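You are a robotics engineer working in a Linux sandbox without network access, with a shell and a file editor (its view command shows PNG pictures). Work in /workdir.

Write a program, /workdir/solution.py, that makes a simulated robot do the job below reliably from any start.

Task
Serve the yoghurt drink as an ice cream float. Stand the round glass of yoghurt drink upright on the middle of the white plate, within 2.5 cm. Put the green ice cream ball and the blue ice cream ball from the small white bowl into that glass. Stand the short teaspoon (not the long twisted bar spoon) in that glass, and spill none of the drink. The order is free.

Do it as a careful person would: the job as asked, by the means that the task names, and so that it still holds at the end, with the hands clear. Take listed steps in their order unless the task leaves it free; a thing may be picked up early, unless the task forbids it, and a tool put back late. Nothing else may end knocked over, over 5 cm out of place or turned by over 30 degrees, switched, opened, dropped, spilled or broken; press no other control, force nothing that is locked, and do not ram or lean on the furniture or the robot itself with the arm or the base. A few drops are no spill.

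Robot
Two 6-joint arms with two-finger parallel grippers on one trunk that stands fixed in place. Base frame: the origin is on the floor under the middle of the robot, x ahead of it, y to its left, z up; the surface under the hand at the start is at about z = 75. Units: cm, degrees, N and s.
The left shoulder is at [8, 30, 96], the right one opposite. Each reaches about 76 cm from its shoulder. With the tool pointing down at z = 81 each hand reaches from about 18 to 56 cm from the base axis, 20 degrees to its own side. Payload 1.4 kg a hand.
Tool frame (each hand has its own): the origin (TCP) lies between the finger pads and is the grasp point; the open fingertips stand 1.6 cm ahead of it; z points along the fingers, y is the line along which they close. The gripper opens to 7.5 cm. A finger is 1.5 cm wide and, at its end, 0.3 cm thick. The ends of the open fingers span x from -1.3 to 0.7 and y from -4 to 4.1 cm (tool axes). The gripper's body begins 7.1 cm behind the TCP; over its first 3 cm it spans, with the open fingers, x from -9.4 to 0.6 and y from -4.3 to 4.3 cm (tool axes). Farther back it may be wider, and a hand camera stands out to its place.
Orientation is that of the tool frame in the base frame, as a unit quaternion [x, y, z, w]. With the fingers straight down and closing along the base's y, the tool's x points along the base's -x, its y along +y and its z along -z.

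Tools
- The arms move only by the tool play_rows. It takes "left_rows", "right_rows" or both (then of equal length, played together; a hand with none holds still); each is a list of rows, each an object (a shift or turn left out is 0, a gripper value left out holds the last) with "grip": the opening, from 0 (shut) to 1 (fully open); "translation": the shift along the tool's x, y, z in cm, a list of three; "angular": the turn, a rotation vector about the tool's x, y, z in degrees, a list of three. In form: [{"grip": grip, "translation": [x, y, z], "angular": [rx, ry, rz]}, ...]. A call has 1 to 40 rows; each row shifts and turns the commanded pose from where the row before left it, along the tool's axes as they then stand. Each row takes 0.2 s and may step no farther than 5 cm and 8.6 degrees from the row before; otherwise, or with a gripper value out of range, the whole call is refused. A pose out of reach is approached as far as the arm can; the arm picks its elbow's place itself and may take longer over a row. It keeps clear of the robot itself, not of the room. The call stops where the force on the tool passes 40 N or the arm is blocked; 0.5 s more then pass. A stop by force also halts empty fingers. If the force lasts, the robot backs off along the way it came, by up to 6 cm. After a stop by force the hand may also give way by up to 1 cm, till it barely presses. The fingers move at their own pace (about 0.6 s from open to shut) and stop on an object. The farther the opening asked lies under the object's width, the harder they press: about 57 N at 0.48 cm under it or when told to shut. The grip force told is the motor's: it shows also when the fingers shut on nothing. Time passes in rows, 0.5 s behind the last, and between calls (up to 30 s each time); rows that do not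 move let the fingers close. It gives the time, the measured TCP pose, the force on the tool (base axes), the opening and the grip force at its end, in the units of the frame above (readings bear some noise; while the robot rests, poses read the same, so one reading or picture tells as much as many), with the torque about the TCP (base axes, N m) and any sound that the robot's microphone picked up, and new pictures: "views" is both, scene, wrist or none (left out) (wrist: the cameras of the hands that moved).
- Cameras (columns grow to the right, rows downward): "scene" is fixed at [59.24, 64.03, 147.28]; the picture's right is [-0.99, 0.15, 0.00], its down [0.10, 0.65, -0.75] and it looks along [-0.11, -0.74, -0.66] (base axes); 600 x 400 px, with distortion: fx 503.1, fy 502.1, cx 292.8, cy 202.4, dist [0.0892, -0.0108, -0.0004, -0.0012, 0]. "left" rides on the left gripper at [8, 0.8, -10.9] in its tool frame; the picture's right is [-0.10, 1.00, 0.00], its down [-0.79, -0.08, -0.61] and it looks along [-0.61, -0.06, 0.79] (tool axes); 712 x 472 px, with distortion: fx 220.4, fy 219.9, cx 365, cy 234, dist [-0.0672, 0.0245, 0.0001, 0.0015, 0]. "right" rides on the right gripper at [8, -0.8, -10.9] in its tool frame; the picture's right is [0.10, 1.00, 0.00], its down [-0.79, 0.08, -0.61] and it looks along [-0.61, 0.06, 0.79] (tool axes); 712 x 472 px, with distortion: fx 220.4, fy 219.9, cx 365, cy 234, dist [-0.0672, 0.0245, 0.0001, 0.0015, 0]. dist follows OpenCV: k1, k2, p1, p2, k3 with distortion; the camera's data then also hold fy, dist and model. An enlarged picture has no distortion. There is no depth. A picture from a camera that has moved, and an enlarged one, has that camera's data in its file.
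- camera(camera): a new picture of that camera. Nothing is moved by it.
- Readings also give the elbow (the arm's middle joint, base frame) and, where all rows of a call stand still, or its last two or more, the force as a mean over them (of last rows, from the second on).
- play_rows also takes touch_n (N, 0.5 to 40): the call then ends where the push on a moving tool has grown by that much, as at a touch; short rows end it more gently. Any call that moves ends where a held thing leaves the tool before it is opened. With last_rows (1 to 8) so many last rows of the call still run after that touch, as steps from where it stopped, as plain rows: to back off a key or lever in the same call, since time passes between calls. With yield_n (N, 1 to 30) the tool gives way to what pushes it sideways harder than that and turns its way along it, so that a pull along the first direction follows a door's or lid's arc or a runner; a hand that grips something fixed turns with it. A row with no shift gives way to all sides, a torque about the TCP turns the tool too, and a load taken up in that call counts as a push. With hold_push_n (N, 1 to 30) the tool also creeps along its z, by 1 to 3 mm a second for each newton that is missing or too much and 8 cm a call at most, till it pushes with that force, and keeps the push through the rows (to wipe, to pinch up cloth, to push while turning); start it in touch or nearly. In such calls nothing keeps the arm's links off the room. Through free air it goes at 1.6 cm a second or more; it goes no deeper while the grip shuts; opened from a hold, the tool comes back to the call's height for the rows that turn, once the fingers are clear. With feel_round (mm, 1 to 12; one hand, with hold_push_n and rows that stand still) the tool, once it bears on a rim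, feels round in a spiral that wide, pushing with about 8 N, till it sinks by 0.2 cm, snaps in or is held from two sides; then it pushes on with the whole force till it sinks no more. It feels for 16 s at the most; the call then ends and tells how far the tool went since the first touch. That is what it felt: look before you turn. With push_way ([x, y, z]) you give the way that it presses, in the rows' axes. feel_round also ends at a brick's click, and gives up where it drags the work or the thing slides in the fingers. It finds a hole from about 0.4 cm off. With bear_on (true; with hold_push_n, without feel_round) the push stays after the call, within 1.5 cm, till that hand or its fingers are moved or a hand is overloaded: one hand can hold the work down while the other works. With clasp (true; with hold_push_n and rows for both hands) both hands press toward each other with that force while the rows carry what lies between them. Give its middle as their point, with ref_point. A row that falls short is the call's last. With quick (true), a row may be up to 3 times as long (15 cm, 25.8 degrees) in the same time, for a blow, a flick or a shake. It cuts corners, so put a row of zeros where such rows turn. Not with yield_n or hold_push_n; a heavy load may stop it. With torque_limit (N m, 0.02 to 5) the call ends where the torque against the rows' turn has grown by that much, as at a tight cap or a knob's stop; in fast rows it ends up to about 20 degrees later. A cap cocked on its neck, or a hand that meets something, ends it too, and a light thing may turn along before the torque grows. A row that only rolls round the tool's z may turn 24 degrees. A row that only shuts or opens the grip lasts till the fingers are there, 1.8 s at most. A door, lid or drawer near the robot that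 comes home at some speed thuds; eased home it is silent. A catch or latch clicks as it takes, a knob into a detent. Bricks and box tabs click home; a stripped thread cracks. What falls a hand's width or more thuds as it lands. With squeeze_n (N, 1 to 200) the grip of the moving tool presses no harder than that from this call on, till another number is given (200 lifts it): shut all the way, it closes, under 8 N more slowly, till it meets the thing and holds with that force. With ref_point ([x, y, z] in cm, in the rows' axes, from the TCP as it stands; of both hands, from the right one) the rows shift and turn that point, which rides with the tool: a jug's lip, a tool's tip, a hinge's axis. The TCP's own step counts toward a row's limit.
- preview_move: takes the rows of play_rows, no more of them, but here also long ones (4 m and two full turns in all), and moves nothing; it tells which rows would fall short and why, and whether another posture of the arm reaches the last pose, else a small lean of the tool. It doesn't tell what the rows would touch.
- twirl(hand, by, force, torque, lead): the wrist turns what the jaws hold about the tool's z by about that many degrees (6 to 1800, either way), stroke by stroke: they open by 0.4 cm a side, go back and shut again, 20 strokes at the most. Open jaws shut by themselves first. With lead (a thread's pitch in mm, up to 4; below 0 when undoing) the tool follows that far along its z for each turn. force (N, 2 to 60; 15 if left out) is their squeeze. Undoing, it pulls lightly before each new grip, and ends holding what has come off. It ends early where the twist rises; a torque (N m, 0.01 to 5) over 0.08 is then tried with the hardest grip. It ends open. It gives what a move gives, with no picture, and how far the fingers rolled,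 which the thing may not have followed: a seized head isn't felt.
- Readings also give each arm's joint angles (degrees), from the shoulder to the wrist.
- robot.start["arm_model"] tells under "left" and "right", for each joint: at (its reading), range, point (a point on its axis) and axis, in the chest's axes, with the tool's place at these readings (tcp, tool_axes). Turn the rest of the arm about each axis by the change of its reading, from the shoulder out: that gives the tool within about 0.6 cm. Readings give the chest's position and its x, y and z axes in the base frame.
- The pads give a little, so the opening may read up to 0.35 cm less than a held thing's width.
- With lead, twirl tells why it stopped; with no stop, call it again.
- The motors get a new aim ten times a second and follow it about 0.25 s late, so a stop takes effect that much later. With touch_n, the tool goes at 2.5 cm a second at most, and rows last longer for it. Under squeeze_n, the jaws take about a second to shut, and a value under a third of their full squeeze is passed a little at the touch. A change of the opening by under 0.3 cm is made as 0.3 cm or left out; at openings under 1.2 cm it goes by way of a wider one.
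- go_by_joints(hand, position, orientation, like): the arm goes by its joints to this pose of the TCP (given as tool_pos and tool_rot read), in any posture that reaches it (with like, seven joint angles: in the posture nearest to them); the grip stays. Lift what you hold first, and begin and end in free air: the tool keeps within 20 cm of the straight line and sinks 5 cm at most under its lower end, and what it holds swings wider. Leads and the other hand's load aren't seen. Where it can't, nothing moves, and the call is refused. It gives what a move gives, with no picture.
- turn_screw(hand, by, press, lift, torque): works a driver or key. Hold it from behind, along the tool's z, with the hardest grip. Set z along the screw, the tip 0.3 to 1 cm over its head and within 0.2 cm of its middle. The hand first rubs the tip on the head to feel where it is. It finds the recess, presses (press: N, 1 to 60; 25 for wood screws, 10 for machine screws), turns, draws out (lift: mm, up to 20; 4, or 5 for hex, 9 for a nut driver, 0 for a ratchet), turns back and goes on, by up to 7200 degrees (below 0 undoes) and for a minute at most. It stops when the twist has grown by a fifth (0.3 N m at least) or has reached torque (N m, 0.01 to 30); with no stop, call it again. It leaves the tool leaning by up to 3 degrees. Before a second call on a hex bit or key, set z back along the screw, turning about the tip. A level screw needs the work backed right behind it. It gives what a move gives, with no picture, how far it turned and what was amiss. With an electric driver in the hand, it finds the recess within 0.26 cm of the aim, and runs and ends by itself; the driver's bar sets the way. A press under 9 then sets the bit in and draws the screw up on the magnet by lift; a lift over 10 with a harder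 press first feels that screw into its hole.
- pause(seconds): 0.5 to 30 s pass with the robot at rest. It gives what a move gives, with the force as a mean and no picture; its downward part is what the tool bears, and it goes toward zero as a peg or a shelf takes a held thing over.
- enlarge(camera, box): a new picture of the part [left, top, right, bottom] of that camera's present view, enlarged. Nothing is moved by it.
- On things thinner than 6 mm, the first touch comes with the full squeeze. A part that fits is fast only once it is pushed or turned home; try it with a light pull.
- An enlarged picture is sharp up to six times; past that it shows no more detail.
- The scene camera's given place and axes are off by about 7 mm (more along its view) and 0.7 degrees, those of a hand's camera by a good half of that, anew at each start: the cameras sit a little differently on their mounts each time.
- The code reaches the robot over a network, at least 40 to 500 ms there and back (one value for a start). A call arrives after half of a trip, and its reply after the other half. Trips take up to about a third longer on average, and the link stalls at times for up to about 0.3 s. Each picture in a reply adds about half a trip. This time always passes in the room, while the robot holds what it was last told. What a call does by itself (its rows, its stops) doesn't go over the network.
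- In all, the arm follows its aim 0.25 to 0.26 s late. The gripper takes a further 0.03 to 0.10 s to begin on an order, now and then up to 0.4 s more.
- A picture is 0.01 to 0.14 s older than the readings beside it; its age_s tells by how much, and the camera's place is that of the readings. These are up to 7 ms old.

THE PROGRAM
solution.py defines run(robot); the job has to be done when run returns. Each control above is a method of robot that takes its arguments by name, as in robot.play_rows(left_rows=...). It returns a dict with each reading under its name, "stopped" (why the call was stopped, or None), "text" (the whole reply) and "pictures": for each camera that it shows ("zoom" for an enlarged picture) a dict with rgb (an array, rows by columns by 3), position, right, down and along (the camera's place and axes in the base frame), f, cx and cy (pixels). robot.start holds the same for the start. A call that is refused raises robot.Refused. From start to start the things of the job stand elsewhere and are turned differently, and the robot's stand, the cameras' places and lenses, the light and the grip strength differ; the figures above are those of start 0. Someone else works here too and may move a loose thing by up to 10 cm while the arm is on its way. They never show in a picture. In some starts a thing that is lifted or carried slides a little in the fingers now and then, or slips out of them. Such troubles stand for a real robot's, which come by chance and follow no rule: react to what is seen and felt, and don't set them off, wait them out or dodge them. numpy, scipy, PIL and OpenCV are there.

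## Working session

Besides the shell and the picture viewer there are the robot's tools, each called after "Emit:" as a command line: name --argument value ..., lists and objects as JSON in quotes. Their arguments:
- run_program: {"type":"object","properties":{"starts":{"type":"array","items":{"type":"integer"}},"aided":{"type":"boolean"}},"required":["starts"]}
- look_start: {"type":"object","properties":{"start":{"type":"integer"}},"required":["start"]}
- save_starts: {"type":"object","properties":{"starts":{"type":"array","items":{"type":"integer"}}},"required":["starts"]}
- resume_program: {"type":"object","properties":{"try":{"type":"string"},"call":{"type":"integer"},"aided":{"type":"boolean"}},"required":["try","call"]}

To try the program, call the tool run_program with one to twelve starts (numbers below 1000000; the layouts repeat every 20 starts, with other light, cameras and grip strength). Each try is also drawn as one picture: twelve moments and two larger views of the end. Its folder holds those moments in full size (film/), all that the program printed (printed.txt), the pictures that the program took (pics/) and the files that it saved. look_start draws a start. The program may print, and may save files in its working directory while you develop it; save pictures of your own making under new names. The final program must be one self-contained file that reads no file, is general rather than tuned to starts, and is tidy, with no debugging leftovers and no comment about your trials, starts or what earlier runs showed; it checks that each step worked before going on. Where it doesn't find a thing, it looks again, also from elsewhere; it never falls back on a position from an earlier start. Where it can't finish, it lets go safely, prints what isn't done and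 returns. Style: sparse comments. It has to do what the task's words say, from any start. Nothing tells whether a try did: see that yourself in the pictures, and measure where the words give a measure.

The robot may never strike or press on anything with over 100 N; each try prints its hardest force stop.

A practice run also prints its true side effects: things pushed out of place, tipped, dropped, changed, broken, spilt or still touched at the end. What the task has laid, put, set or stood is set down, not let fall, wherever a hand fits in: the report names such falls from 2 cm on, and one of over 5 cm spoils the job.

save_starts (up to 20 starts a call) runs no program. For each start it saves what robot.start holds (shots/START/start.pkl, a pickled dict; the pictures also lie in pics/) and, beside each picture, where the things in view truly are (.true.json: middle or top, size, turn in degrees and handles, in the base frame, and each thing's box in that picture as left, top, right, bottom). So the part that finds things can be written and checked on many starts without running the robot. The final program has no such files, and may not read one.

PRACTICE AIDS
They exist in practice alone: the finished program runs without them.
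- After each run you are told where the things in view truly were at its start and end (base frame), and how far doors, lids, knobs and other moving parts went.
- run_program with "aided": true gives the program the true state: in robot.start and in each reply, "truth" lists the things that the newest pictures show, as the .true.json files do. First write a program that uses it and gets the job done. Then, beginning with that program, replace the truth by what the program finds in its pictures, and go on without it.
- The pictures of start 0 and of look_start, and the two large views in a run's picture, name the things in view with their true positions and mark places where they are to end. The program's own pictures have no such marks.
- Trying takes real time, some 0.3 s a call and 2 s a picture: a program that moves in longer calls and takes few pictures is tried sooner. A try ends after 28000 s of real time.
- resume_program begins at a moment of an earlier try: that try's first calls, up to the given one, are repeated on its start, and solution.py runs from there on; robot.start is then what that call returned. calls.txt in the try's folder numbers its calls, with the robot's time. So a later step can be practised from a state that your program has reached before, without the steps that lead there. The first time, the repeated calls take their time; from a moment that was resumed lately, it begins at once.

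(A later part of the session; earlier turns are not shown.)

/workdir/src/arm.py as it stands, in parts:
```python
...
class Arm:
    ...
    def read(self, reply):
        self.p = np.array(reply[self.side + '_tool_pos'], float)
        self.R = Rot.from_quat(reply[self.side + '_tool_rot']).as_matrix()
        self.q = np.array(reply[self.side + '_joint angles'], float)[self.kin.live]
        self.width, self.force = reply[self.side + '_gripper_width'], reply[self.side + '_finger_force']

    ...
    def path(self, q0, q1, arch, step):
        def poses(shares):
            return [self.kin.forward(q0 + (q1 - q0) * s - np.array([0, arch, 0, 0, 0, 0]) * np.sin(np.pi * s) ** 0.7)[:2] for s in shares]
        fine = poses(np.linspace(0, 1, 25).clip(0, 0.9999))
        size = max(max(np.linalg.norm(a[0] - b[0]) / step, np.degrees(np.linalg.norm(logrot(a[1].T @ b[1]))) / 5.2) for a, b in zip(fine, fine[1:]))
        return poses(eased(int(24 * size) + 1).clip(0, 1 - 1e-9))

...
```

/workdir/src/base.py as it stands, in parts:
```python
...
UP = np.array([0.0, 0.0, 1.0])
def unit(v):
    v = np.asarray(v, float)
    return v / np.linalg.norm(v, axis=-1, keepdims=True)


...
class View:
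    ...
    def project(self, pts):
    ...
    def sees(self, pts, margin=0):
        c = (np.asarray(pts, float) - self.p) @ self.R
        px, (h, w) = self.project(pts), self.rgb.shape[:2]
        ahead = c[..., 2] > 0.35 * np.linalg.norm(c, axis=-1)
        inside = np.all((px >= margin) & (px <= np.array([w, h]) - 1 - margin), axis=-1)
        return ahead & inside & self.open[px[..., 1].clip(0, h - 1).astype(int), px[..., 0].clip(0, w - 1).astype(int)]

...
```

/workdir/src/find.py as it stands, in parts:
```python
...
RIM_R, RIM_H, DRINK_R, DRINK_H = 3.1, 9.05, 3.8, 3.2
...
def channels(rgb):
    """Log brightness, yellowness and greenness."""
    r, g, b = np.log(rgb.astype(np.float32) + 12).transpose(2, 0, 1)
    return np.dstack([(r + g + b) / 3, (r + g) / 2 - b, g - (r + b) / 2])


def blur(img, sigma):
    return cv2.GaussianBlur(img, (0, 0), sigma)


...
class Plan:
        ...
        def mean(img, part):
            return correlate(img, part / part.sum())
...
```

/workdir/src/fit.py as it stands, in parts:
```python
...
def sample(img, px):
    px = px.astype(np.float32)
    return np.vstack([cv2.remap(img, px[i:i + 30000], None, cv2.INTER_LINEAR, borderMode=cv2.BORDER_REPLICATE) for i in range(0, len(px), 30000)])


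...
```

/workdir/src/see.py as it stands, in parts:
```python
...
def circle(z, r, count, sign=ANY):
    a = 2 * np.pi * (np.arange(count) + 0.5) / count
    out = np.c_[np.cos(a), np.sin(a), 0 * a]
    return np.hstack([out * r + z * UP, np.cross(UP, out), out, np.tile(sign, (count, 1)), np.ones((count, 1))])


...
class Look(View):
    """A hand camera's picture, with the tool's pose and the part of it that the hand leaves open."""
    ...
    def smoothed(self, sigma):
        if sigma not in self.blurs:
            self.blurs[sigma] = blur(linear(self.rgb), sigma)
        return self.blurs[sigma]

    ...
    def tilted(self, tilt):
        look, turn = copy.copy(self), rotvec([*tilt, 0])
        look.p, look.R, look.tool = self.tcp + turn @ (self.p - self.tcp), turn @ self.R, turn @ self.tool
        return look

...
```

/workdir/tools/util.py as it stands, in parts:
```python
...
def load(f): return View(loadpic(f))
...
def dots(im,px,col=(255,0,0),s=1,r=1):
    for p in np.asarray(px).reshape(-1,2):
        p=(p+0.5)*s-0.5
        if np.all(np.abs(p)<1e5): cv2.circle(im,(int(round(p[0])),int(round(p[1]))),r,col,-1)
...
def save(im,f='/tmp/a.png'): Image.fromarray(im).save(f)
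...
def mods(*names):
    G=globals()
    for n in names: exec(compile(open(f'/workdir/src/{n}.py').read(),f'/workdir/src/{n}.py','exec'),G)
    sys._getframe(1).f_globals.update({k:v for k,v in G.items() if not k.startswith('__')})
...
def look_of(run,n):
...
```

```bash
cd /workdir && cat src/see.py src/room.py src/dev.py
```

```text
ANY, DARK, YELLOW = (0.0, 0.0, 0.0), (1.0, 0.0, 0.0), (0.0, -1.5, 0.0)
FINGER_EDGE = np.array([[.65, 1.85, -4], [.65, .68, -1.1], [.65, .22, 1.5], [.65, .13, 1.6], [.65, 0, 1.6], [-.6, 0, 1.6], [-1.7, 0, .4]])
FINGER_HULL = np.array([[.65, 0, 1.6], [.65, .25, 1.6], [-.6, 0, 1.6], [.65, 2.7, -6.1], [-7, 0, -6.1], [-7, 2.7, -6.1], [.65, 0, -7.1]])
BODY_HULL = np.array([[x, y, z] for x in (0.7, -9.4) for y in (-4.6, 4.6) for z in (-6.6, -10)] + [[-3, y, -15] for y in (-4, 4)])


def circle(z, r, count, sign=ANY):
    a = 2 * np.pi * (np.arange(count) + 0.5) / count
    out = np.c_[np.cos(a), np.sin(a), 0 * a]
    return np.hstack([out * r + z * UP, np.cross(UP, out), out, np.tile(sign, (count, 1)), np.ones((count, 1))])


def contour(eye, z, inset, sign):
    """Where the line of sight grazes the glass."""
    r = np.interp(z, GLASS_Z, GLASS_R) - inset
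    slope = (np.interp(z + 0.2, GLASS_Z, GLASS_R) - np.interp(z - 0.2, GLASS_Z, GLASS_R)) / 0.4
    c = (r + slope * (eye[2] - z)) / np.hypot(*eye[:2])
    rows = []
    for side in (1, -1):
        a = np.arctan2(eye[1], eye[0]) + side * np.arccos(c.clip(-1, 1))
        pts, normal = np.c_[r * np.cos(a), r * np.sin(a), z], np.c_[np.cos(a), np.sin(a), -slope]
        rows.append(np.c_[pts, unit(np.cross(normal, pts - eye)), unit(normal), np.tile(sign, (len(z), 1)), np.abs(c) < 0.98])
    return np.vstack(rows)


# An outline's rows hold: place, tangent, outward direction, the step expected there, and whether it shows.
def glass_outline(eye):
    level = circle(DRINK_H, DRINK_R, 72)
    level[level[:, 6:8] @ eye[:2] < DRINK_R, 9:12] = YELLOW
    return np.vstack([level, circle(RIM_H, RIM_R - 0.15, 32), circle(RIM_H, RIM_R + 0.15, 40),
                      contour(eye, 0.55 + 2.5 * np.linspace(0, 1, 24) ** 1.5, 0.08, YELLOW),
                      contour(eye, np.linspace(3.6, 8.6, 16), 0.03, ANY)])


def plate_outline(eye):
    return np.vstack([circle(PLATE_H, PLATE_R, 200), circle(PLATE_H - 0.6, PLATE_R - 0.9, 60)])


def bowl_outline(eye):
    return np.vstack([circle(BOWL_H, BOWL_R, 100), circle(BOWL_H, BOWL_R - 0.3, 100), circle(BOWL_FLOOR, 3.3, 40)])


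def ball_outline(colour):
    def outline(eye):
        rows = circle(0, BALL_R - 0.07, 60, (0, -1, -1.5) if colour == 'green' else (0, 1.5, 0))
        facing = Rot.align_vectors([unit(eye)], [UP])[0].as_matrix()
        rows[:, :9] = (rows[:, :9].reshape(-1, 3, 3) @ facing.T).reshape(-1, 9)
        return rows
    return outline


def scoop_outline(axis, side):
    """The rim of the teaspoon's bowl, round its middle."""
    rows = circle(0, 1, 70)
    u, v = rows[:, :2].T
    pts = np.outer(2.15 * u, axis) + np.outer(1.4 * v * (1 - 0.12 * u), side)
    rows[:, :9] = np.c_[pts, unit(np.roll(pts, -1, 0) - np.roll(pts, 1, 0)), unit(pts)]
    return lambda eye: rows


class Look(View):
    """A hand camera's picture, with the tool's pose and the part of it that the hand leaves open."""

    def __init__(self, pic, mount, width):
        super().__init__(pic)
        self.tool = self.R @ mount['R'].T
        self.tcp, self.width = self.p - self.tool @ mount['p'], width
        self.remount(mount['error'])
        self.blurs = {}
        cover = np.zeros(self.rgb.shape[:2], np.uint8)
        for hull in ((FINGER_HULL + [0, width / 2, 0]), (FINGER_HULL + [0, width / 2, 0]) * [1, -1, 1], BODY_HULL):
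            cv2.fillConvexPoly(cover, cv2.convexHull(self.project(self.tcp + hull @ self.tool.T).astype(np.int32)), 1)
        self.open = cv2.dilate(cover, np.ones((7, 7), np.uint8)) == 0

    def smoothed(self, sigma):
        if sigma not in self.blurs:
            self.blurs[sigma] = blur(linear(self.rgb), sigma)
        return self.blurs[sigma]

    def hiding(self, pts):
        look = copy.copy(self)
        cover = cv2.fillConvexPoly(np.zeros(self.open.shape, np.uint8), cv2.convexHull(self.project(pts).clip(-2000, 2000).astype(np.int32)), 1)
        look.open = self.open & (cover == 0)
        return look

    def remount(self, error):
        self.p, self.R = self.p + self.tool @ error[:3], self.R @ rotvec([0, 0, error[3]])
        return self

    def tilted(self, tilt):
        look, turn = copy.copy(self), rotvec([*tilt, 0])
        look.p, look.R, look.tool = self.tcp + turn @ (self.p - self.tcp), turn @ self.R, turn @ self.tool
        return look

    def mount_error(self):
        """How the camera sits off its mount, from where the fingers show."""
        steps = [np.linspace(a, b, max(2, int(np.linalg.norm(b - a) / 0.12)), endpoint=False) for a, b in zip(FINGER_EDGE, FINGER_EDGE[1:])]
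        edge = np.vstack(steps) + [0, self.width / 2, 0]
        mid, along = (edge[1:] + edge[:-1]) / 2, unit(edge[1:] - edge[:-1])
        pts, tangent = (np.vstack([a, a * [1, -1, 1]]) @ self.tool.T for a in (mid, along))
        side = np.repeat([1, -1], len(mid))[:, None]

        def outline(x):
            look = copy.copy(self).remount(x)
            px = look.project(self.tcp + pts)
            t = unit(look.project(self.tcp + pts + 0.02 * tangent) - px)
            return px, np.c_[-t[:, 1], t[:, 0]] * side, np.tile(DARK, (len(px), 1)), np.ones(len(px), bool)
        return fit_outline(self, outline, np.zeros(4), np.zeros(4), np.array([.4, .4, .5, .01]), (14, 10, 6, 4, 3), floor=0.028)

    def seeds(self, shape, mean, spread, count):
        """The likeliest of many random poses, by the edges near their outlines."""
        x = mean + spread * np.random.default_rng(0).normal(size=(count, 5))
        rows = shape(self.tilted(mean[3:]).p - mean[:3])
        rows = rows[rows[:, 12] > 0][::3]
        turn = rotvec(np.c_[x[:, 3:], np.zeros(count)])
        pts = self.tcp + (x[:, None, :3] + rows[:, :3] - self.tcp) @ turn
        px, seen = self.project(pts), self.sees(pts, 3)
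        t = unit(self.project(pts + 0.02 * rows[:, 3:6]) - px + 1e-9)
        normal = np.stack([t[..., 1], -t[..., 0]], -1)
        normal *= np.sign(((self.project(pts + 0.02 * rows[:, 6:9]) - px) * normal).sum(-1))[..., None]
        gy, gx = np.gradient(self.smoothed(1.0)[..., 0])
        norm = 1 / (blur(gx * gx + gy * gy, 3.0) + 0.006 ** 2)
        lines = blur(np.dstack([(gx * gx - gy * gy) * norm, 2 * gx * gy * norm]), 2.5)
        down, across = (sample(g, px) for g in np.gradient(self.smoothed(3.0), axis=(0, 1)))
        nx, ny = normal[..., 0], normal[..., 1]
        c, s = np.moveaxis(sample(lines, px), -1, 0)
        step = ((across * nx[..., None] + down * ny[..., None]) * rows[:, 9:12]).sum(-1)
        hit = np.where(rows[:, 9:12].any(axis=1), np.tanh(step / 0.018), c * (nx * nx - ny * ny) + s * 2 * nx * ny)
        score = (hit * seen).sum(1) / (seen.sum(1) + 0.25 * len(rows)) - 0.004 * (((x - mean) / spread) ** 2).sum(1)
        return x[np.argsort(-score)[:5]]

    def measure(self, shape, foot, reach, tilt=(0, 0), height=0.8, lean=4.0):
        """Fits a round thing near foot, and the hand's unread tilt with it. Gives foot, tilt and the fit's score."""
        mean = np.r_[foot, tilt]
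        spread = np.array([reach, reach, height, np.radians(lean), np.radians(lean)])

        def outline(x):
            look = self.tilted(x[3:])
            rows = shape(look.p - x[:3])
            pts = rows[:, :3] + x[:3]
            return *trace(look, pts, rows[:, 3:6], rows[:, 6:9]), rows[:, 9:12], look.sees(pts, 4) & (rows[:, 12] > 0)
        fits = [fit_outline(self, outline, x, mean, spread, (12, 8, 5, 3, 2.5)) for x in self.seeds(shape, mean, spread, int(3000 + 700 * reach ** 2))]
        x, score = max(((x, score - 0.01 * max((((x - mean) / spread) ** 2).sum() - 6, 0)) for x, score in fits), key=lambda fit: fit[1])
        self.debug = outline(x), fits  #D
        return x[:3], x[3:], score

    def afloat(self, colour, foot):
        """How clearly a ball shows on the drink."""
        plan = Plan.around(self, foot, 14, 0.1)
        return float(plan.disc(plan.tint(colour, foot[2] + DRINK_H + 0.4), 0.7)[plan.distance(foot) < 2.9].max())

    def handle(self, foot):
        """How clearly an unbroken rod runs from the drink up past the rim."""
        a, b, r, s = np.random.default_rng(0).uniform(size=(4, 8000))
        low, high = (np.c_[radius * np.cos(2 * np.pi * angle), radius * np.sin(2 * np.pi * angle), 0 * angle + z]
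                     for angle, radius, z in ((a, 1.8 * np.sqrt(r), DRINK_H), (b, 2.0 + 1.2 * s, RIM_H)))
        pts = foot + low[:, None] + (high - low)[:, None] * np.linspace(0.3, 1.6, 39)[:, None]
        px, img, ridge = self.project(pts), self.smoothed(0.7), 0
        run = px[:, -1] - px[:, 0]
        normal = unit(run)[:, None, ::-1] * [1, -1]
        for aside, width in itertools.product((-1, 0, 1), (2.5, 5.5)):
            left, middle, right = (sample(img, px + (aside + k * width) * normal) for k in (-1, 0, 1))
            ridge = np.maximum(ridge, np.sqrt(((middle - left) * (middle - right)).sum(-1).clip(0)) / np.maximum(middle[..., 0], 0.5))
        return float((np.percentile(ridge * self.sees(pts, 6), 12, axis=1) * (np.linalg.norm(run, axis=1) > 35)).max())


CLUTTER_H = 11.0
PROFILES = {
    'plate': np.array([[0, PLATE_FLOOR], [4.3, PLATE_FLOOR], [PLATE_R - 0.2, PLATE_H], [PLATE_R, PLATE_H]]),
    'bowl': np.array([[0, BOWL_FLOOR], [3.2, BOWL_FLOOR], [3.7, 1.3], [4.5, 2.3], [5.1, 3.5], [BOWL_R - 0.35, BOWL_H], [BOWL_R, BOWL_H]]),
    'glass': np.array([[0, DRINK_H], [2.9, DRINK_H], [2.95, 9.2], [3.3, 9.2], [4.1, 4.0]]),
    'ball': np.array([[0, BALL_R], [0.6, 1.05], [1.05, 0.6], [BALL_R, 0]])}


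def box_points(x, y, z):
    return np.stack(np.meshgrid(x, y, z), -1).reshape(-1, 3)


def hand_points(width):
    """Points on the fingers, the gripper's body, the camera and the wrist, in the tool frame."""
    depth = np.array([0, 0.4, 0.8, 1.3, 1.8, 2.3, 2.9, 3.5, 4.2, 5, 6, 7.7])
    thick = np.interp(depth, [0, 2.7, 7.7], [0.25, 0.7, 2.6])
    fingers = [np.c_[0.65 - part * (1.25 + 0.85 * depth), side * (width / 2 + thick), 1.6 - depth] for part in (0, 0.5, 1) for side in (1, -1)]
    return np.vstack(fingers + [box_points(np.linspace(-9.4, 0.6, 5), np.linspace(-4.4, 4.4, 5), [-7.1, -10]),
                                box_points([-8, -1], [-3.5, 3.5], [-14, -19, -24, -28]),
                                box_points([7, 8.7, 10.4], [-2.2, 0, 2.2], [-10.2, -13.4]), box_points([1, 4], [-1.5, 1.5], [-13, -16])])


def glass_points():
    return np.vstack([circle(z, r, 16)[:, :3] for z, r in ((0, 2.9), (0.8, 3.7), (3, 4.15), (6, 3.8), (9.3, 3.4))])


def spoon_points(centre, way):
    side = np.cross(UP, way)
    return np.vstack([centre + np.linspace(-7, 7, 12)[:, None] * way, centre + 4.8 * way + 1.45 * side, centre + 4.8 * way - 1.45 * side])


def distance_table(profile):
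    r, z = np.meshgrid(np.arange(0, 25, 0.05), np.arange(-5, 25, 0.05), indexing='ij')
    inside = z < np.interp(r, *profile.T, right=-9)
    return 0.05 * (distance_transform_edt(~inside) - distance_transform_edt(inside))


class Room:
    """Where things were last seen, and how far points are from them."""

    def __init__(self):
        self.at = {}
        self.tables = {kind: distance_table(profile) for kind, profile in PROFILES.items()}
        self.clutter = None

    def ground(self, p):
        tops = [self.at[n][2] + np.interp(np.linalg.norm(flat(p - self.at[n])), *PROFILES[n].T, right=-9) for n in ('plate', 'bowl') if n in self.at]
        return max(tops + [TABLE])

    def gap(self, pts, name):
        d, table = pts - self.at[name], self.tables[name if name in PROFILES else 'ball']
        i, j = np.hypot(d[..., 0], d[..., 1]) / 0.05, (d[..., 2] + 5) / 0.05
        return table[i.clip(0, table.shape[0] - 1).astype(int), j.clip(0, table.shape[1] - 1).astype(int)].min(-1)

    def clearance(self, pts, skip=()):
        """The least distance of each set of points from the robot's platform and the things."""
        gaps = [np.linalg.norm(pts - pts.clip(*PLATFORM), axis=-1).min(-1) - 0.5]
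        gaps += [self.gap(pts, name) for name in self.at if name not in skip]
        if self.clutter is not None and 'clutter' not in skip:
            corner, cell, distance = self.clutter
            i, j = np.moveaxis(((pts[..., :2] - corner) / cell).clip(0, np.array(distance.shape) - 1).astype(int), -1, 0)
            gaps.append(np.maximum(distance[i, j], pts[..., 2] - TABLE - CLUTTER_H).min(-1))
        return np.min(gaps, axis=0)

    def map_clutter(self, looks, centre, way):
        """Takes whatever shows round the spoon, and is neither bare counter nor known, for a tall thing."""
        shown = free = False
        for look in looks:
            plan = Plan.around(look, centre, 26, 0.25)
            img, seen = plan.layer(TABLE)
            bare = plan.plain(img) > 0.62
            for name, radius, height in (('plate', PLATE_R, PLATE_H), ('bowl', BOWL_R, BOWL_H), ('glass', 4, 9.2)):
                for z in np.linspace(0, height, 4) if name in self.at else ():
                    scale = (look.p[2] - TABLE) / max(look.p[2] - TABLE - z, 3)
                    bare |= plan.distance(look.p + scale * (self.at[name] - look.p)) < radius * scale + 2.5
            for spot in spoon_points(centre, way):
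                bare |= plan.distance(spot) < 2.0
            busy = cv2.morphologyEx((seen & ~bare).astype(np.uint8), cv2.MORPH_CLOSE, np.ones((5, 5), np.uint8)) > 0
            shown, free = shown | seen, free | (seen & ~busy)
        busy = (shown & ~free & (plan.x[:, None] > PLATFORM[1, 0] + 3)).astype(np.uint8)
        busy = cv2.morphologyEx(busy, cv2.MORPH_OPEN, cv2.getStructuringElement(cv2.MORPH_ELLIPSE, (17, 17)), borderValue=0)
        self.clutter = (np.array([plan.x[0], plan.y[0]]), plan.cell, distance_transform_edt(busy == 0) * plan.cell) if busy.any() else None

    def shift_clutter(self, by):
        if self.clutter is not None:
            self.clutter[0][:] += by[:2]


import time, pickle
np.set_printoptions(precision=2, suppress=True, linewidth=200)
TRUTH, SPY, FITS = {}, [], []
NAMES = {'plate': 'side plate', 'bowl': 'small bowl', 'glass': 'round glass', 'spoon': 'teaspoon', 'green': 'green ice cream ball', 'blue': 'blue ice cream ball'}
MOVES = open('moves.txt', 'w')


class Spy:
    def __init__(self, robot):
        self.robot, self.start, self.Refused, self.n, self.t, self.spent = robot, robot.start, robot.Refused, 0, 0, {}
        self.t0 = time.time()
        self.note(robot.start)
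        SPY.append(self)

    def note(self, r):
        for t in r.get('truth', []):
            TRUTH[t['name']] = t
        self.t = r.get('time', self.t)
        return r

    def __getattr__(self, name):
        def call(**kw):
            t0 = time.time()
            r = self.note(getattr(self.robot, name)(**kw))
            self.n += 1
            a = self.spent.setdefault(name, [0, 0]); a[0] += 1; a[1] += time.time() - t0
            return r
        return call

    def done(self):
        log('spent', {k: (v[0], round(v[1])) for k, v in self.spent.items()}, round(time.time() - self.t0))


def log(*a):
    line = f'[{SPY[0].n} {SPY[0].t:.0f}s] ' + ' '.join(str(x) for x in a)
    MOVES.write(line + '\n'); MOVES.flush()
    if a[0] in ('spent',):
        print(line)


def rel(name, p):
    t = TRUTH.get(NAMES[name])
    if not t:
        return ''
    c = np.array(t['centre'], float)
    if name not in ('green', 'blue'):
        c[2] = t['foot_top_z'][0]
    return 'd=' + str(np.array(p) - c[:len(p)])


def log_truth(name):
    t = TRUTH.get(NAMES[name])
    if t:
        log('   TRUE', name, t['centre'], 'yaw', t['yaw'], 'tilt', t['tilt'], t['foot_top_z'])


def log_move(arm, r, p, R, n):
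    extra = [l[:160] for l in r['text'].split('\n') if not l.startswith(('time', 'left_', 'right_', 'chest')) and 'allow a turn' not in l]
    MOVES.write(f"    . {SPY[0].n} {arm.side[0]} n={n} p={arm.p} lag={arm.p - p} {np.degrees(logrot(arm.R @ R.T)).round(1)} F={r[arm.side + '_wrist_force']} w={arm.width} {r[arm.side + '_finger_force']} {r['stopped'] or ''} {extra or ''}\n")


def keep(look, **kw):
    FITS.append(dict(n=SPY[0].n, tcp=look.tcp, tool=look.tool, p=look.p, R=look.R, width=look.width, open=np.packbits(look.open), shape=look.open.shape, truth={k: TRUTH.get(v) for k, v in NAMES.items()}, **kw))
    pickle.dump(FITS, open('fits.pkl', 'wb'))


def log_fit(look, name, foot, tilt, score, value=None):
    log('fit', name, foot, 'tilt', np.degrees(tilt).round(1), 'score', round(score, 2), '' if value is None else round(value, 2), rel(name, foot), 'tcp', look.tcp)
    keep(look, name=name, foot=foot, tilt=tilt, score=score, px=look.debug[0][0][look.debug[0][3]])


def log_spoon(look, c, h, score):
    t = TRUTH.get('teaspoon')
    log('fit spoon', c, round(h), 'score', round(score, 2), rel('spoon', c), round((h - t['yaw'] + 180) % 360 - 180) if t else '', 'tcp', look.tcp)
    keep(look, name='spoon', foot=c, tilt=(0, 0), heading=h, score=score, px=look.project(spoon_points(c + 0.7 * UP, rotvec(np.radians(h) * UP)[:, 0])))


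def log_clutter(room):
    pickle.dump(room.clutter, open(f'clutter{SPY[0].n}.pkl', 'wb'))
```

```bash
cd /workdir && cat /tmp/rod_data.py /tmp/rod.py; cat tools/util.py tools/show.py; ls runs | tail -50; cat src/e6.py
```

```text
import sys,re; sys.path.insert(0,'/workdir/tools')
from util import *
mods('base','find','fit','see')
D=[]
for d in sorted(glob.glob('/workdir/runs/011_start*')):
    run=os.path.basename(d)
    for l in open(d+'/moves.txt'):
        m=re.match(r'\[(\d+) \d+s\] afloat',l)
        if m:
            n=int(m.group(1)); L,F=look_of(run,n)
            f=max((f for f in F if f['name']=='glass'),key=lambda f:f['score'])
            t=f['truth']['spoon']; g=f['truth']['glass']
            pos=bool(t and t['tilt']>40 and t['tilt']<140 and np.hypot(t['centre'][0]-g['centre'][0],t['centre'][1]-g['centre'][1])<4 and t['centre'][2]<84)
            L=L.tilted(f['tilt'])
            D.append((run,n,pos,L.rgb,L.p,L.R,L.K,L.dist,L.open,L.tool,L.tcp,f['foot']))
            if pos: print(run,n,t['centre'],t['tilt'],t['yaw'],g['centre'])
pickle.dump(D,open('/tmp/rod.pkl','wb')); print(len(D),sum(d[2] for d in D))
ims=[]
for run,n,pos,rgb,p,R,K,dist,op,tool,tcp,foot in D:
    if pos:
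        L=View.__new__(View); L.p,L.R,L.K,L.dist=p,R,K,dist
        c=L.project(foot+[0,0,7]).astype(int); im=np.pad(rgb,((200,200),(200,200),(0,0)))[c[1]+200-90:c[1]+200+90,c[0]+200-100:c[0]+200+100]
        im=big(im,2); cv2.putText(im,f'{run[9:]} #{n}',(4,14),0,0.5,(255,255,0),1); ims.append(im)
while len(ims)%4: ims.append(ims[0]*0)
save(np.vstack([np.hstack(ims[i:i+4]) for i in range(0,len(ims),4)]))
import sys,re; sys.path.insert(0,'/workdir/tools')
from util import *
mods('base','find','fit','see')
D=pickle.load(open('/tmp/rod.pkl','rb'))
def handle(self, foot, pct=20, sc=0.07):
    z = np.linspace(5.0, 12.6, 39)
    a, b, r, s = np.random.default_rng(0).uniform(size=(4, 8000))
    low = np.c_[np.cos(2 * np.pi * a), np.sin(2 * np.pi * a), 0 * a] * (1.8 * np.sqrt(r))[:, None] + DRINK_H * UP
    high = np.c_[np.cos(2 * np.pi * b), np.sin(2 * np.pi * b), 0 * b] * (2.0 + 1.2 * s)[:, None] + RIM_H * UP
    pts = foot + low[:, None] + (high - low)[:, None] * ((z - DRINK_H) / (RIM_H - DRINK_H))[:, None]
    px, img = self.project(pts), self.smoothed(0.7)
    t = px[:, -1] - px[:, 0]
    normal = unit(t)[:, None, ::-1] * [1, -1]
    ridge=0
    for sh in (-1,0,1):
        q=px+sh*normal
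        middle = sample(img, q)
        for w in (2.5,5.5):
            left, right = (middle - sample(img, q + side * normal) for side in (w, -w))
            ridge=np.maximum(ridge,np.sqrt((left * right).sum(-1).clip(0))/np.maximum(middle[...,0],0.5))
    ridge=ridge*self.sees(pts,6)
    sc=np.percentile(ridge,pct,axis=1)*(np.linalg.norm(t,axis=1)>35)
    k=sc.argmax()
    return float(sc[k]),px[k]
for pct in (12,20,30):
  R=[]
  for run,n,pos,rgb,p,Rm,K,dist,op,tool,tcp,foot in D:
    L=Look.__new__(Look); L.rgb,L.p,L.R,L.K,L.dist,L.open,L.tool,L.tcp,L.blurs=rgb,p,Rm,K,dist,op,tool,tcp,{}
    v,px=handle(L,foot,pct); R.append((pos,round(v,3),run[9:],n))
  print(pct,'pos',[r[1:] for r in sorted(R) if r[0]]); print('neg',[r[1:] for r in sorted(R)[::-1] if not r[0]][:8])
import sys,json,pickle,glob,os
sys.path.insert(0,'/workdir/src')
import numpy as np,cv2
from PIL import Image
from base import *
np.set_printoptions(precision=2,suppress=True,linewidth=180)
def loadpic(f):
    f=f[:-4] if f.endswith('.png') else f
    d=json.load(open(f+'.json')); d['rgb']=np.array(Image.open(f+'.png').convert('RGB')); return d
def load(f): return View(loadpic(f))
def draw(im,px,col=(255,0,0),s=1,closed=False):
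    px=(np.asarray(px)+0.5)*s-0.5
    cv2.polylines(im,[np.round(px*16).astype(np.int32).reshape(-1,1,2)],closed,col,1,cv2.LINE_AA,4)
def dots(im,px,col=(255,0,0),s=1,r=1):
    for p in np.asarray(px).reshape(-1,2):
        p=(p+0.5)*s-0.5
        if np.all(np.abs(p)<1e5): cv2.circle(im,(int(round(p[0])),int(round(p[1]))),r,col,-1)
def big(im,s): return cv2.resize(im,None,fx=s,fy=s,interpolation=cv2.INTER_CUBIC)
def save(im,f='/tmp/a.png'): Image.fromarray(im).save(f)
def circ(c,r,n=90):
    a=np.linspace(0,2*np.pi,n); return np.c_[c[0]+r*np.cos(a),c[1]+r*np.sin(a),np.full(n,c[2])]
def mods(*names):
    G=globals()
    for n in names: exec(compile(open(f'/workdir/src/{n}.py').read(),f'/workdir/src/{n}.py','exec'),G)
    sys._getframe(1).f_globals.update({k:v for k,v in G.items() if not k.startswith('__')})
def truth(s):
    T={}
    for c in ('scene','left','right'):
        for t in json.load(open(f'/workdir/shots/{s}/pics/000_{c}.true.json'))['things']: T.setdefault(t['name'],t)
    return T
def pics_of(run):
    d=glob.glob(f'/workdir/runs/{run}')[0]
    ns=[int(l.split()[0].rstrip(':.')) for l in open(d+'/calls.txt') if l[:1].strip().isdigit() or l.strip()[:1].isdigit() if 'camera' in l or 'enlarge' in l]
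    fs=sorted(f for f in glob.glob(d+'/pics/*.png') if not os.path.basename(f).startswith('000'))
    return dict(zip(ns,fs))
def look_of(run,n):
    run=run.replace('_','_start') if 'start' not in run else run
    F=[f for f in pickle.load(open(f'/workdir/runs/{run}/fits.pkl','rb')) if f['n']==n]; f=F[0]
    L=Look.__new__(Look); View.__init__(L,loadpic(pics_of(run)[n]))
    L.p,L.R,L.tool,L.tcp,L.width=f['p'],f['R'],f['tool'],f['tcp'],f['width']
    L.blurs={}
    h,w=f.get('shape',(472,712)); L.open=np.unpackbits(f['open'])[:h*w].reshape(h,w).astype(bool)
    return L,F
# show.py cols scale run:n,n,n ...   (draws fit outlines)
import sys; sys.path.insert(0,'/workdir/tools')
from util import *
cols,sc=int(sys.argv[1]),float(sys.argv[2]); ims=[]
for a in sys.argv[3:]:
    run,ns=a.split(':'); run=run.replace('_','_start'); P=pics_of(run)
    try: F=pickle.load(open(f'/workdir/runs/{run}/fits.pkl','rb'))
    except Exception: F=[]
    for n in ns.split(','):
        raw=n.endswith('r'); n=int(n.rstrip('r'))
        im=np.array(Image.open(P[n]).convert('RGB')); im=cv2.resize(im,None,fx=sc,fy=sc,interpolation=cv2.INTER_AREA if sc<1 else cv2.INTER_CUBIC)
        for f in F:
            if f['n']==n and not raw: dots(im,f['px'][::2 if len(f['px'])>40 else 1],(255,0,0) if f['score']>0.45 else (0,0,255),s=sc,r=1)
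        c=np.zeros((int(472*sc),int(712*sc),3),np.uint8); h,w=min(im.shape[0],c.shape[0]),min(im.shape[1],c.shape[1]); c[:h,:w]=im[:h,:w]
        cv2.putText(c,f'{run[:3]}/{run[9:]} #{n}',(4,14),0,0.45,(255,255,0),1); ims.append(c)
while len(ims)%cols: ims.append(ims[0]*0)
save(np.vstack([np.hstack(ims[i:i+cols]) for i in range(0,len(ims),cols)]))
010_start17
010_start3
010_start4
011_start0
011_start1
011_start11
011_start15
011_start16
011_start19
011_start2
011_start3
011_start4
011_start6
011_start7
011_start9
012_start11
013_start10
013_start11
013_start13
013_start14
013_start19
013_start2
013_start3
013_start5
013_start6
013_start7
013_start8
013_start9
014_start5
015_start11
015_start12
015_start13
015_start14
015_start2
015_start9
016_start14
017_start14
018_start14
019_start14
020_start14
021_start14
022_start14
023_start14
024_start14
025_start14
025_start2
025_start9
026_start12
026_start14
026_start2


def run(robot):
    global SPOON_SQUEEZE, SPOON_GRIP
    robot = Spy(robot)
    job = Job(robot)
    job.survey()
    job.room.at['glass'] = job.room.at['plate'] + PLATE_FLOOR * UP
    SPOON_SQUEEZE, SPOON_GRIP = 7, 3.9
    for cycle in range(4):
        try:
            grasp, spoon, place = job.hover_over_spoon(job.find_spoon())
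            if place is not None:
                held = job.pick_spoon(grasp, spoon)
                job.lay_spoon(held, place)
                grasp, spoon, place = job.hover_over_spoon(job.find_spoon())
            job.last_seen['spoon'] = spoon[0]
            held = job.pick_spoon(grasp, spoon)
            arm, out = held.arm, []
            def note(tag, look=True):
                if look:
                    robot.camera(camera=arm.side)
                    t = TRUTH['teaspoon']
                    tag += f" t{t['tilt']}" + (f" dz{t['centre'][2] - arm.p[2]:.1f}" if arm.p[2] > 80 else '')
                out.append(f'{tag} {arm.width}/{arm.force}')
            try:
                note('shut')
                for squeeze, under in ((7, None), (7, 0.09), (200, 0.09), (12, 0.09))[:None if cycle % 2 else 3]:
                    w = arm.width + arm.force / 1200
                    arm.held = None
                    arm.grip(w + 0.5, wait=1, squeeze_n=squeeze)
                    try:
                        arm.grip(w - under if under else 0, wait=3)
                    except Halted:
                        out.append('HALT')
                    note(f's{squeeze}' + ('p' if under else ''))
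                arm.held = 'spoon'
                job.lift_spoon(held, 12)
                note('up')
                R = arm.aim_R
                arm.shift(3 * UP, R @ rotvec([0, -0.3, 0]))
                arm.shift(-3 * UP, R)
                arm.read(robot.pause(seconds=15))
                note('later')
                job.put_back(arm)
            finally:
                print(grasp.arm.side, grasp.slant, ' | '.join(out))
        except Trouble as trouble:
            print('   trouble', trouble)
        for arm in job.arms:
            arm.held = None
            arm.rise()
```

```bash
cd /workdir && cat > /tmp/rod_data.py <<'E'
import sys,re; sys.path.insert(0,'/workdir/tools')
from util import *
mods('base','find','fit','see')
D=[]
for d in sorted(glob.glob('/workdir/runs/0[1-9][0-9]_start*')):
    run=os.path.basename(d)
    if run<'011' or not os.path.exists(d+'/fits.pkl') or not os.path.exists(d+'/moves.txt'): continue
    FF=pickle.load(open(d+'/fits.pkl','rb'))
    nears={f['n'] for f in FF if f['name']=='near'}
    for l in open(d+'/moves.txt'):
        m=re.match(r'\[(\d+) \d+s\] afloat',l)
        if m:
            n=int(m.group(1))
            for k in ([n,n-1] if n in nears else [n]):
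                try: L,F=look_of(run,k)
                except Exception as e: print(run,k,e); continue
                f=max((f for f in F if f['name'] in('glass','near')),key=lambda f:f['score'])
                t=f['truth']['spoon']; g=f['truth']['glass']
                if not g: continue
                pos=bool(t and t['tilt']>40 and t['tilt']<140 and np.hypot(t['centre'][0]-g['centre'][0],t['centre'][1]-g['centre'][1])<4 and t['centre'][2]<84)
                L=L.tilted(f['tilt'])
                D.append((run,k,pos,L.rgb,L.p,L.R,L.K,L.dist,L.open,L.tool,L.tcp,f['foot'],f['name']=='near'))
pickle.dump(D,open('/tmp/rod.pkl','wb')); print(len(D),sum(d[2] for d in D), sum(d[-1] for d in D))
E
python3 /tmp/rod_data.py
cat > /tmp/rod.py <<'E'
import sys,re; sys.path.insert(0,'/workdir/tools')
from util import *
mods('base','find','fit','see')
D=pickle.load(open('/tmp/rod.pkl','rb'))
def handle(self, foot, pct=20, minlen=3.0, mask=0.3):
    a, b, r, s = np.random.default_rng(0).uniform(size=(4, 8000))
    low, high = (np.c_[radius * np.cos(2 * np.pi * angle), radius * np.sin(2 * np.pi * angle), 0 * angle + z]
                 for angle, radius, z in ((a, 1.8 * np.sqrt(r), DRINK_H), (b, 2.2 + 1.0 * s, RIM_H)))
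    pts = foot + low[:, None] + (high - low)[:, None] * np.linspace(0.3, 1.55, 39)[:, None]
    scale = self.K[0,0]/np.linalg.norm(foot+7*UP-self.p)
    px, img, ridge = self.project(pts), self.smoothed(max(0.7,round(0.05*scale,1))), 0
    run = px[:, -1] - px[:, 0]
    normal = unit(run)[:, None, ::-1] * [1, -1]
    for aside, width in itertools.product((-0.06, 0, 0.06), (0.16, 0.36)):
        left, middle, right = (sample(img, px + scale*(aside + k * width) * normal) for k in (-1, 0, 1))
        ridge = np.maximum(ridge, np.sqrt(((middle - left) * (middle - right)).sum(-1).clip(0)) / np.maximum(middle[..., 0], 0.5))
    through = np.linalg.norm((self.p + (pts-self.p)*((foot[2]+RIM_H-self.p[2])/(pts[...,2]-self.p[2]))[...,None] - foot)[...,:2],axis=-1)
    rim = np.abs(through-RIM_R)<mask
    ridge = np.where(rim, np.inf, ridge*self.sees(pts,6))
    sc=np.sort(ridge,axis=1)[:,pct]*(rim.mean(1)<0.25)*(np.linalg.norm(run,axis=1)>minlen*scale)
    sc=np.nan_to_num(sc)
    k=sc.argmax()
    return float(sc[k]),px[k]
Ls=[]
for run,n,pos,rgb,p,Rm,K,dist,op,tool,tcp,foot,near in D:
    L=Look.__new__(Look); L.rgb,L.p,L.R,L.K,L.dist,L.open,L.tool,L.tcp,L.blurs=rgb,p,Rm,K,dist,op,tool,tcp,{}
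    Ls.append((run,n,pos,near,L,foot))
if __name__=='__main__':
  import warnings; warnings.simplefilter('ignore')
  for pct,minlen,mask in eval(sys.argv[1]):
    for nr in (False,True):
      R=[]
      for run,n,pos,near,L,foot in Ls:
        if near==nr:
            v,px=handle(L,foot,pct,minlen,mask); R.append((pos,round(v,2),run[:3]+'_'+run[9:],n))
      print((pct,minlen,mask),'near' if nr else 'far','pos',[r[1:] for r in sorted(R) if r[0]][:7]); print('    neg',[r[1:] for r in sorted(R)[::-1] if not r[0]][:6])
E
python3 /tmp/rod.py "[(2,2.5,0.4),(4,2.5,0.4)]"
```

```text
160 43 27
(2, 2.5, 0.4) far pos [(0.0, '013_2', 264), (0.0, '013_8', 299), (0.03, '013_11', 289), (0.03, '013_7', 233), (0.04, '011_9', 184), (0.05, '013_2', 266), (0.08, '011_6', 190)]
    neg [(0.02, '015_9', 147), (0.01, '015_2', 162), (0.01, '015_14', 130), (0.01, '015_14', 48), (0.01, '015_12', 53), (0.01, '015_11', 45)]
(2, 2.5, 0.4) near pos [(0.22, '015_12', 229), (0.29, '015_13', 190), (0.41, '015_12', 232), (0.47, '015_11', 181)]
    neg [(0.01, '015_9', 148), (0.01, '015_2', 163), (0.01, '015_14', 131), (0.01, '015_14', 128), (0.01, '015_12', 54), (0.01, '015_11', 46)]
(4, 2.5, 0.4) far pos [(0.0, '013_8', 299), (0.01, '013_2', 264), (0.04, '013_7', 233), (0.06, '011_9', 184), (0.06, '013_2', 266), (0.09, '013_13', 245), (0.1, '013_7', 235)]
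    neg [(0.05, '015_9', 147), (0.02, '015_9', 144), (0.01, '015_9', 78), (0.01, '015_9', 47), (0.01, '015_2', 162), (0.01, '015_2', 159)]
(4, 2.5, 0.4) near pos [(0.26, '015_12', 229), (0.34, '015_13', 190), (0.49, '015_12', 232), (0.54, '015_11', 181)]
    neg [(0.05, '015_9', 148), (0.02, '015_2', 163), (0.02, '015_14', 128), (0.01, '015_9', 110), (0.01, '015_2', 160), (0.01, '015_2', 52)]
```

```bash
cd /workdir && cat > /tmp/rod2.py <<'E'
import sys; sys.argv=['x']
exec(open('/tmp/rod.py').read().split("if __name__")[0])
import warnings; warnings.simplefilter('ignore')
ims=[];R=[]
for run,n,pos,near,L,foot in Ls:
    if pos and not near:
        v,px=handle(L,foot,2,2.5,0.4); R.append((v,run,n,L,foot,px))
R.sort(key=lambda r:r[0]); print([round(r[0],2) for r in R])
for v,run,n,L,foot,px in R[:12]:
    im=L.rgb.copy()
    c=L.project(foot+[0,0,7]).astype(int); im=np.pad(im,((200,200),(200,200),(0,0)))[c[1]+200-80:c[1]+200+80,c[0]+200-90:c[0]+200+90]
    im=big(im,2); dots(im,px[::6]-c+[90,80],s=2); cv2.putText(im,f'{run[:3]}_{run[9:]} #{n} {v:.2f}',(4,14),0,0.5,(255,0,0),1); ims.append(im)
save(np.vstack([np.hstack(ims[i:i+4]) for i in range(0,len(ims),4)]))
E
python3 /tmp/rod2.py
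```

```text
[0.0, 0.0, 0.03, 0.03, 0.04, 0.05, 0.08, 0.08, 0.08, 0.08, 0.09, 0.1, 0.11, 0.11, 0.12, 0.12, 0.16, 0.17, 0.18, 0.18, 0.19, 0.2, 0.21, 0.22, 0.23, 0.23, 0.23, 0.25, 0.25, 0.26, 0.29, 0.29, 0.31, 0.33, 0.34, 0.42, 0.51, 0.53, 0.77]
```

View /tmp/a.png

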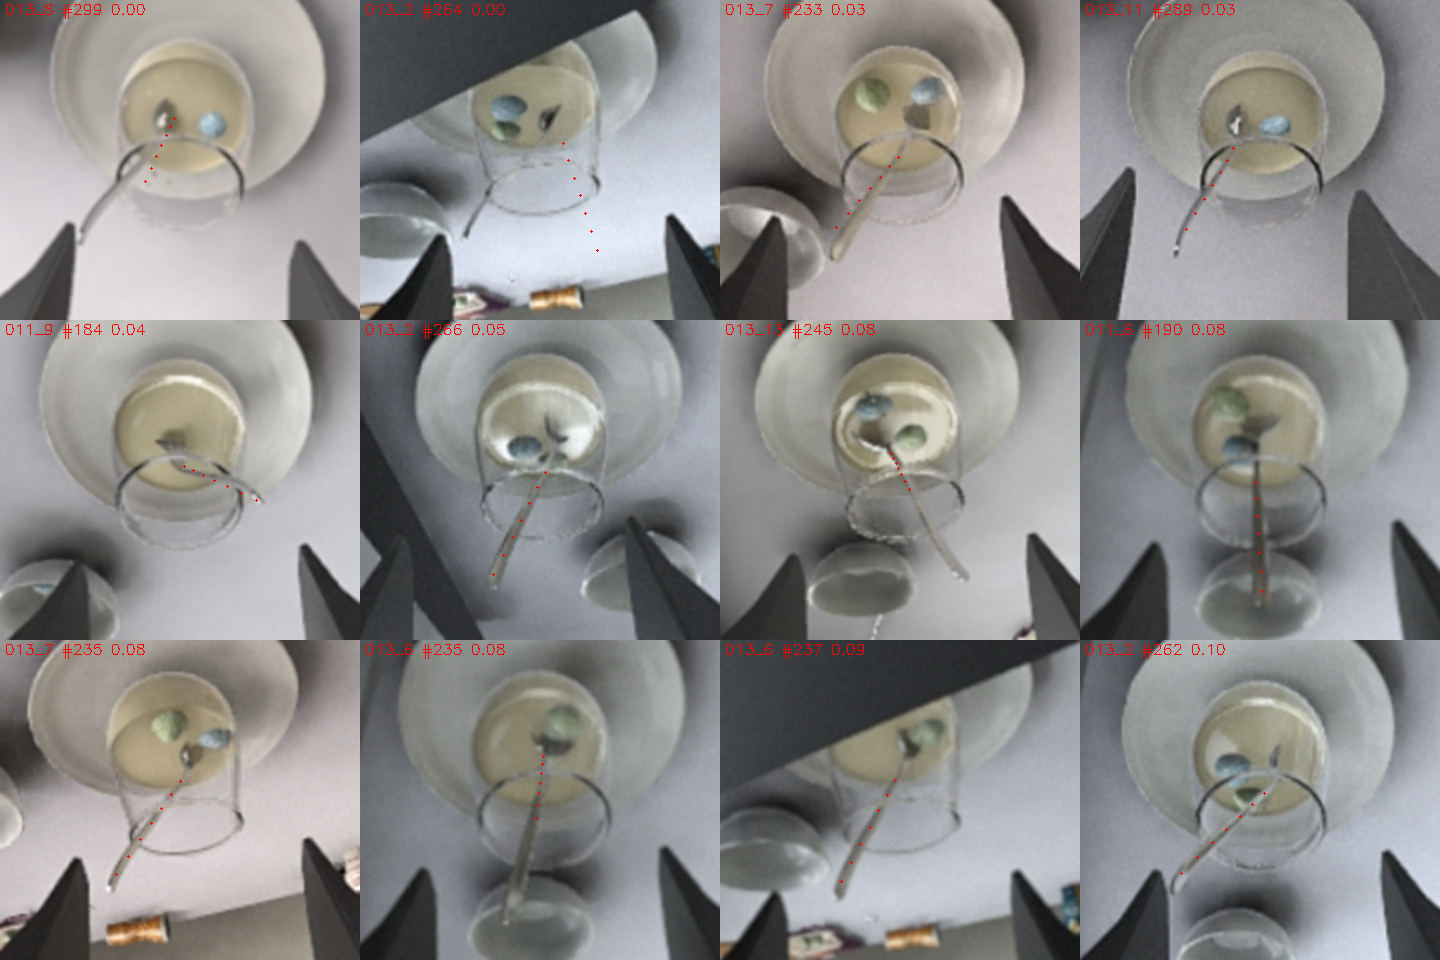

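```bash
cd /workdir && cat runs/026_*/printed.txt | cut -c1-260; cat > /tmp/inhand.py <<'E'
import sys,re; sys.path.insert(0,'/workdir/tools')
from util import *
mods('base','find','fit','see')
BALL_IN_HAND=np.array([-0.1,0,0.9])
def tint(colour,d):
    cold, warm = d[..., 2] - d[..., 1] / 2, d[..., 1] + 2 * d[..., 2] / 3
    return (np.minimum(cold / 0.06, warm / 0.2) if colour == 'green' else np.minimum(cold / 0.15, -d[..., 1] / 0.15)).clip(0,1)
R=[]
for d in sorted(glob.glob('/workdir/runs/01[135]_start*')):
    run=os.path.basename(d); FF=pickle.load(open(d+'/fits.pkl','rb')); seen=set()
    for f in FF:
        if f['n'] in seen or f['name']=='near' or not 1.5<f['width']<3.7: continue
        seen.add(f['n'])
        L,F=look_of(run,f['n'])
        img=channels(L.rgb); px=L.project(L.tcp+(BALL_IN_HAND+circle(0,0.5,12)[:,:3])@L.tool.T)
        dd=sample(blur(img,2),px[None])-np.median(img[L.open],axis=0)
        for c in ('green','blue'):
            t=f['truth'][c]
            if t is None: continue
            dist=np.linalg.norm(np.array(t['centre'])-L.tcp-L.tool@BALL_IN_HAND)
            R.append((c,bool(L.width<2.6 and dist<3.3 and t['centre'][2]>81),round(float(tint(c,dd).mean()),2),round(dist,1),run[:3]+'_'+run[9:],f['n'],L.width))
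for c in ('green','blue'):
    P=sorted((r[2:] for r in R if r[0]==c and r[1])); N=sorted((r[2:] for r in R if r[0]==c and not r[1]))[::-1]
    print(c,len(P),P[:8]); print('  neg',len(N),N[:10])
E
python3 /tmp/inhand.py
```

```text
left 15 shut t90 0.27/8.2 | s7 t89 0.23/21.9 | s7p t90 0.23/28.5 | s200p t89 0.3/7.0 | up t88 dz-0.4 0.3/7.7 | later t89 dz-0.5 0.3/7.4
left 10 shut t18 0.72/35.2 | s7 t18 0.72/34.5 | s7p t18 0.72/34.1 | s200p t18 0.8/6.6 | s12p t18 0.76/21.8 | up t17 dz-0.8 0.76/21.2 | later t18 dz-0.9 0.76/21.9
left 15 shut t18 0.72/32.9 | s7 t18 0.72/35.4 | s7p t18 0.72/35.4 | s200p t18 0.8/7.4 | up t17 dz-0.8 0.8/7.3 | later t18 dz-0.9 0.8/7.2
left 10 shut t18 0.72/31.7 | s7 t18 0.72/33.1 | s7p t18 0.72/33.4 | s200p t18 0.8/6.8 | s12p t18 0.72/38.7 | up t18 dz-0.8 0.72/38.5 | later t19 dz-0.9 0.72/38.5
   trouble the left arm halted: stopped in row 2 (left hand): the held thing left the tool; the commanded pose is now the measured one
   trouble the teaspoon is not where it was
left 25 shut t0 0.9/5.6 | s7 t0 0.83/23.7 | s7p t0 0.85/19.5 | s200p t0 0.83/31.6 | s12p t0 0.83/30.8 | up t1 dz-1.2 0.83/30.7 | later t3 dz-1.4 0.83/30.7
   trouble the teaspoon was not found
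   trouble the teaspoon was not found
left 25 shut t16 0.68/49.8 | s7 t12 0.72/42.0 | s7p t13 0.7/35.3 | s200p t13 0.76/9.1 | up t11 dz-1.3 0.75/9.1 | later t13 dz-1.3 0.75/9.2
left 25 shut t18 0.75/11.2 | s7 t18 0.72/31.2 | s7p t18 0.7/38.1 | s200p t18 0.76/8.6 | s12p t17 0.73/24.5
   trouble the left arm halted: stopped in row 10 (left hand): the held thing left the tool; the commanded pose is now the measured one
left 25 shut t4 0.82/6.3 | s7 t5 0.75/21.9 | s7p t5 0.73/33.3 | s200p t6 0.79/8.0 | up t13 dz-1.9 0.79/7.5 | later t17 dz-2.3 0.79/8.1
   trouble the teaspoon is not where it was
green 66 [(0.44, np.float64(0.4), '013_10', 96, 2.04), (0.47, np.float64(0.5), '015_2', 67, 1.89), (0.52, np.float64(0.5), '013_10', 99, 2.04), (0.54, np.float64(1.0), '011_4', 63, 2.02), (0.56, np.float64(0.6), '015_9', 68, 1.85), (0.7, np.float64(1.8), '011_11', 61, 1.82), (0.71, np.float64(0.7), '015_12', 72, 1.86), (0.72, np.float64(0.7), '011_1', 61, 1.83)]
  neg 412 [(0.87, np.float64(3.2), '013_2', 85, 3.46), (0.7, np.float64(3.5), '013_8', 100, 3.48), (0.67, np.float64(3.7), '013_13', 86, 3.6), (0.49, np.float64(3.4), '013_10', 87, 3.48), (0.46, np.float64(3.9), '013_5', 166, 3.6), (0.45, np.float64(3.4), '013_2', 99, 3.6), (0.44, np.float64(3.2), '013_8', 240, 3.48), (0.43, np.float64(2.9), '015_12', 64, 3.61), (0.41, np.float64(3.6), '013_2', 170, 3.6), (0.39, np.float64(2.8), '013_14', 125, 3.49)]
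blue 73 [(0.48, np.float64(0.7), '015_9', 102, 1.91), (0.62, np.float64(1.7), '011_11', 85, 1.84), (0.63, np.float64(0.9), '011_4', 91, 1.93), (0.64, np.float64(0.5), '013_10', 121, 1.85), (0.65, np.float64(1.7), '013_11', 135, 1.73), (0.67, np.float64(0.5), '011_7', 86, 2.07), (0.67, np.float64(0.5), '013_10', 124, 1.85), (0.67, np.float64(1.7), '015_11', 89, 1.84)]
  neg 405 [(0.79, np.float64(5.8), '011_2', 63, 3.6), (0.75, np.float64(5.8), '013_3', 57, 3.59), (0.74, np.float64(5.5), '013_10', 60, 3.59), (0.74, np.float64(5.5), '011_2', 78, 3.6), (0.73, np.float64(5.3), '011_7', 55, 3.63), (0.72, np.float64(5.7), '011_2', 93, 3.6), (0.71, np.float64(5.2), '013_7', 56, 3.63), (0.66, np.float64(5.6), '011_1', 55, 3.59), (0.64, np.float64(5.4), '011_15', 59, 3.6), (0.62, np.float64(5.8), '011_2', 85, 3.6)]
```

```bash
cd /workdir && grep -n "left the tool" -B12 -A6 runs/026_start14/moves.txt | cut -c1-230 | head -60; cat tools/lg.sh
```

```text
#!/bin/bash
# lg.sh run from to [all]
f=runs/$1/moves.txt
awk -v a=$2 -v b=$3 -v all=$4 '{n=-1; if ($1==".") n=$2; else {n=$1; gsub(/\[/,"",n)}; n=n+0; if (n>=a && n<=b && (all=="all" || $1!=".")) print}' $f | sed -e 's/; the commanded pose is now the measured one.*//' -e 's/  */ /g' | cut -c1-${W:-190}
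```

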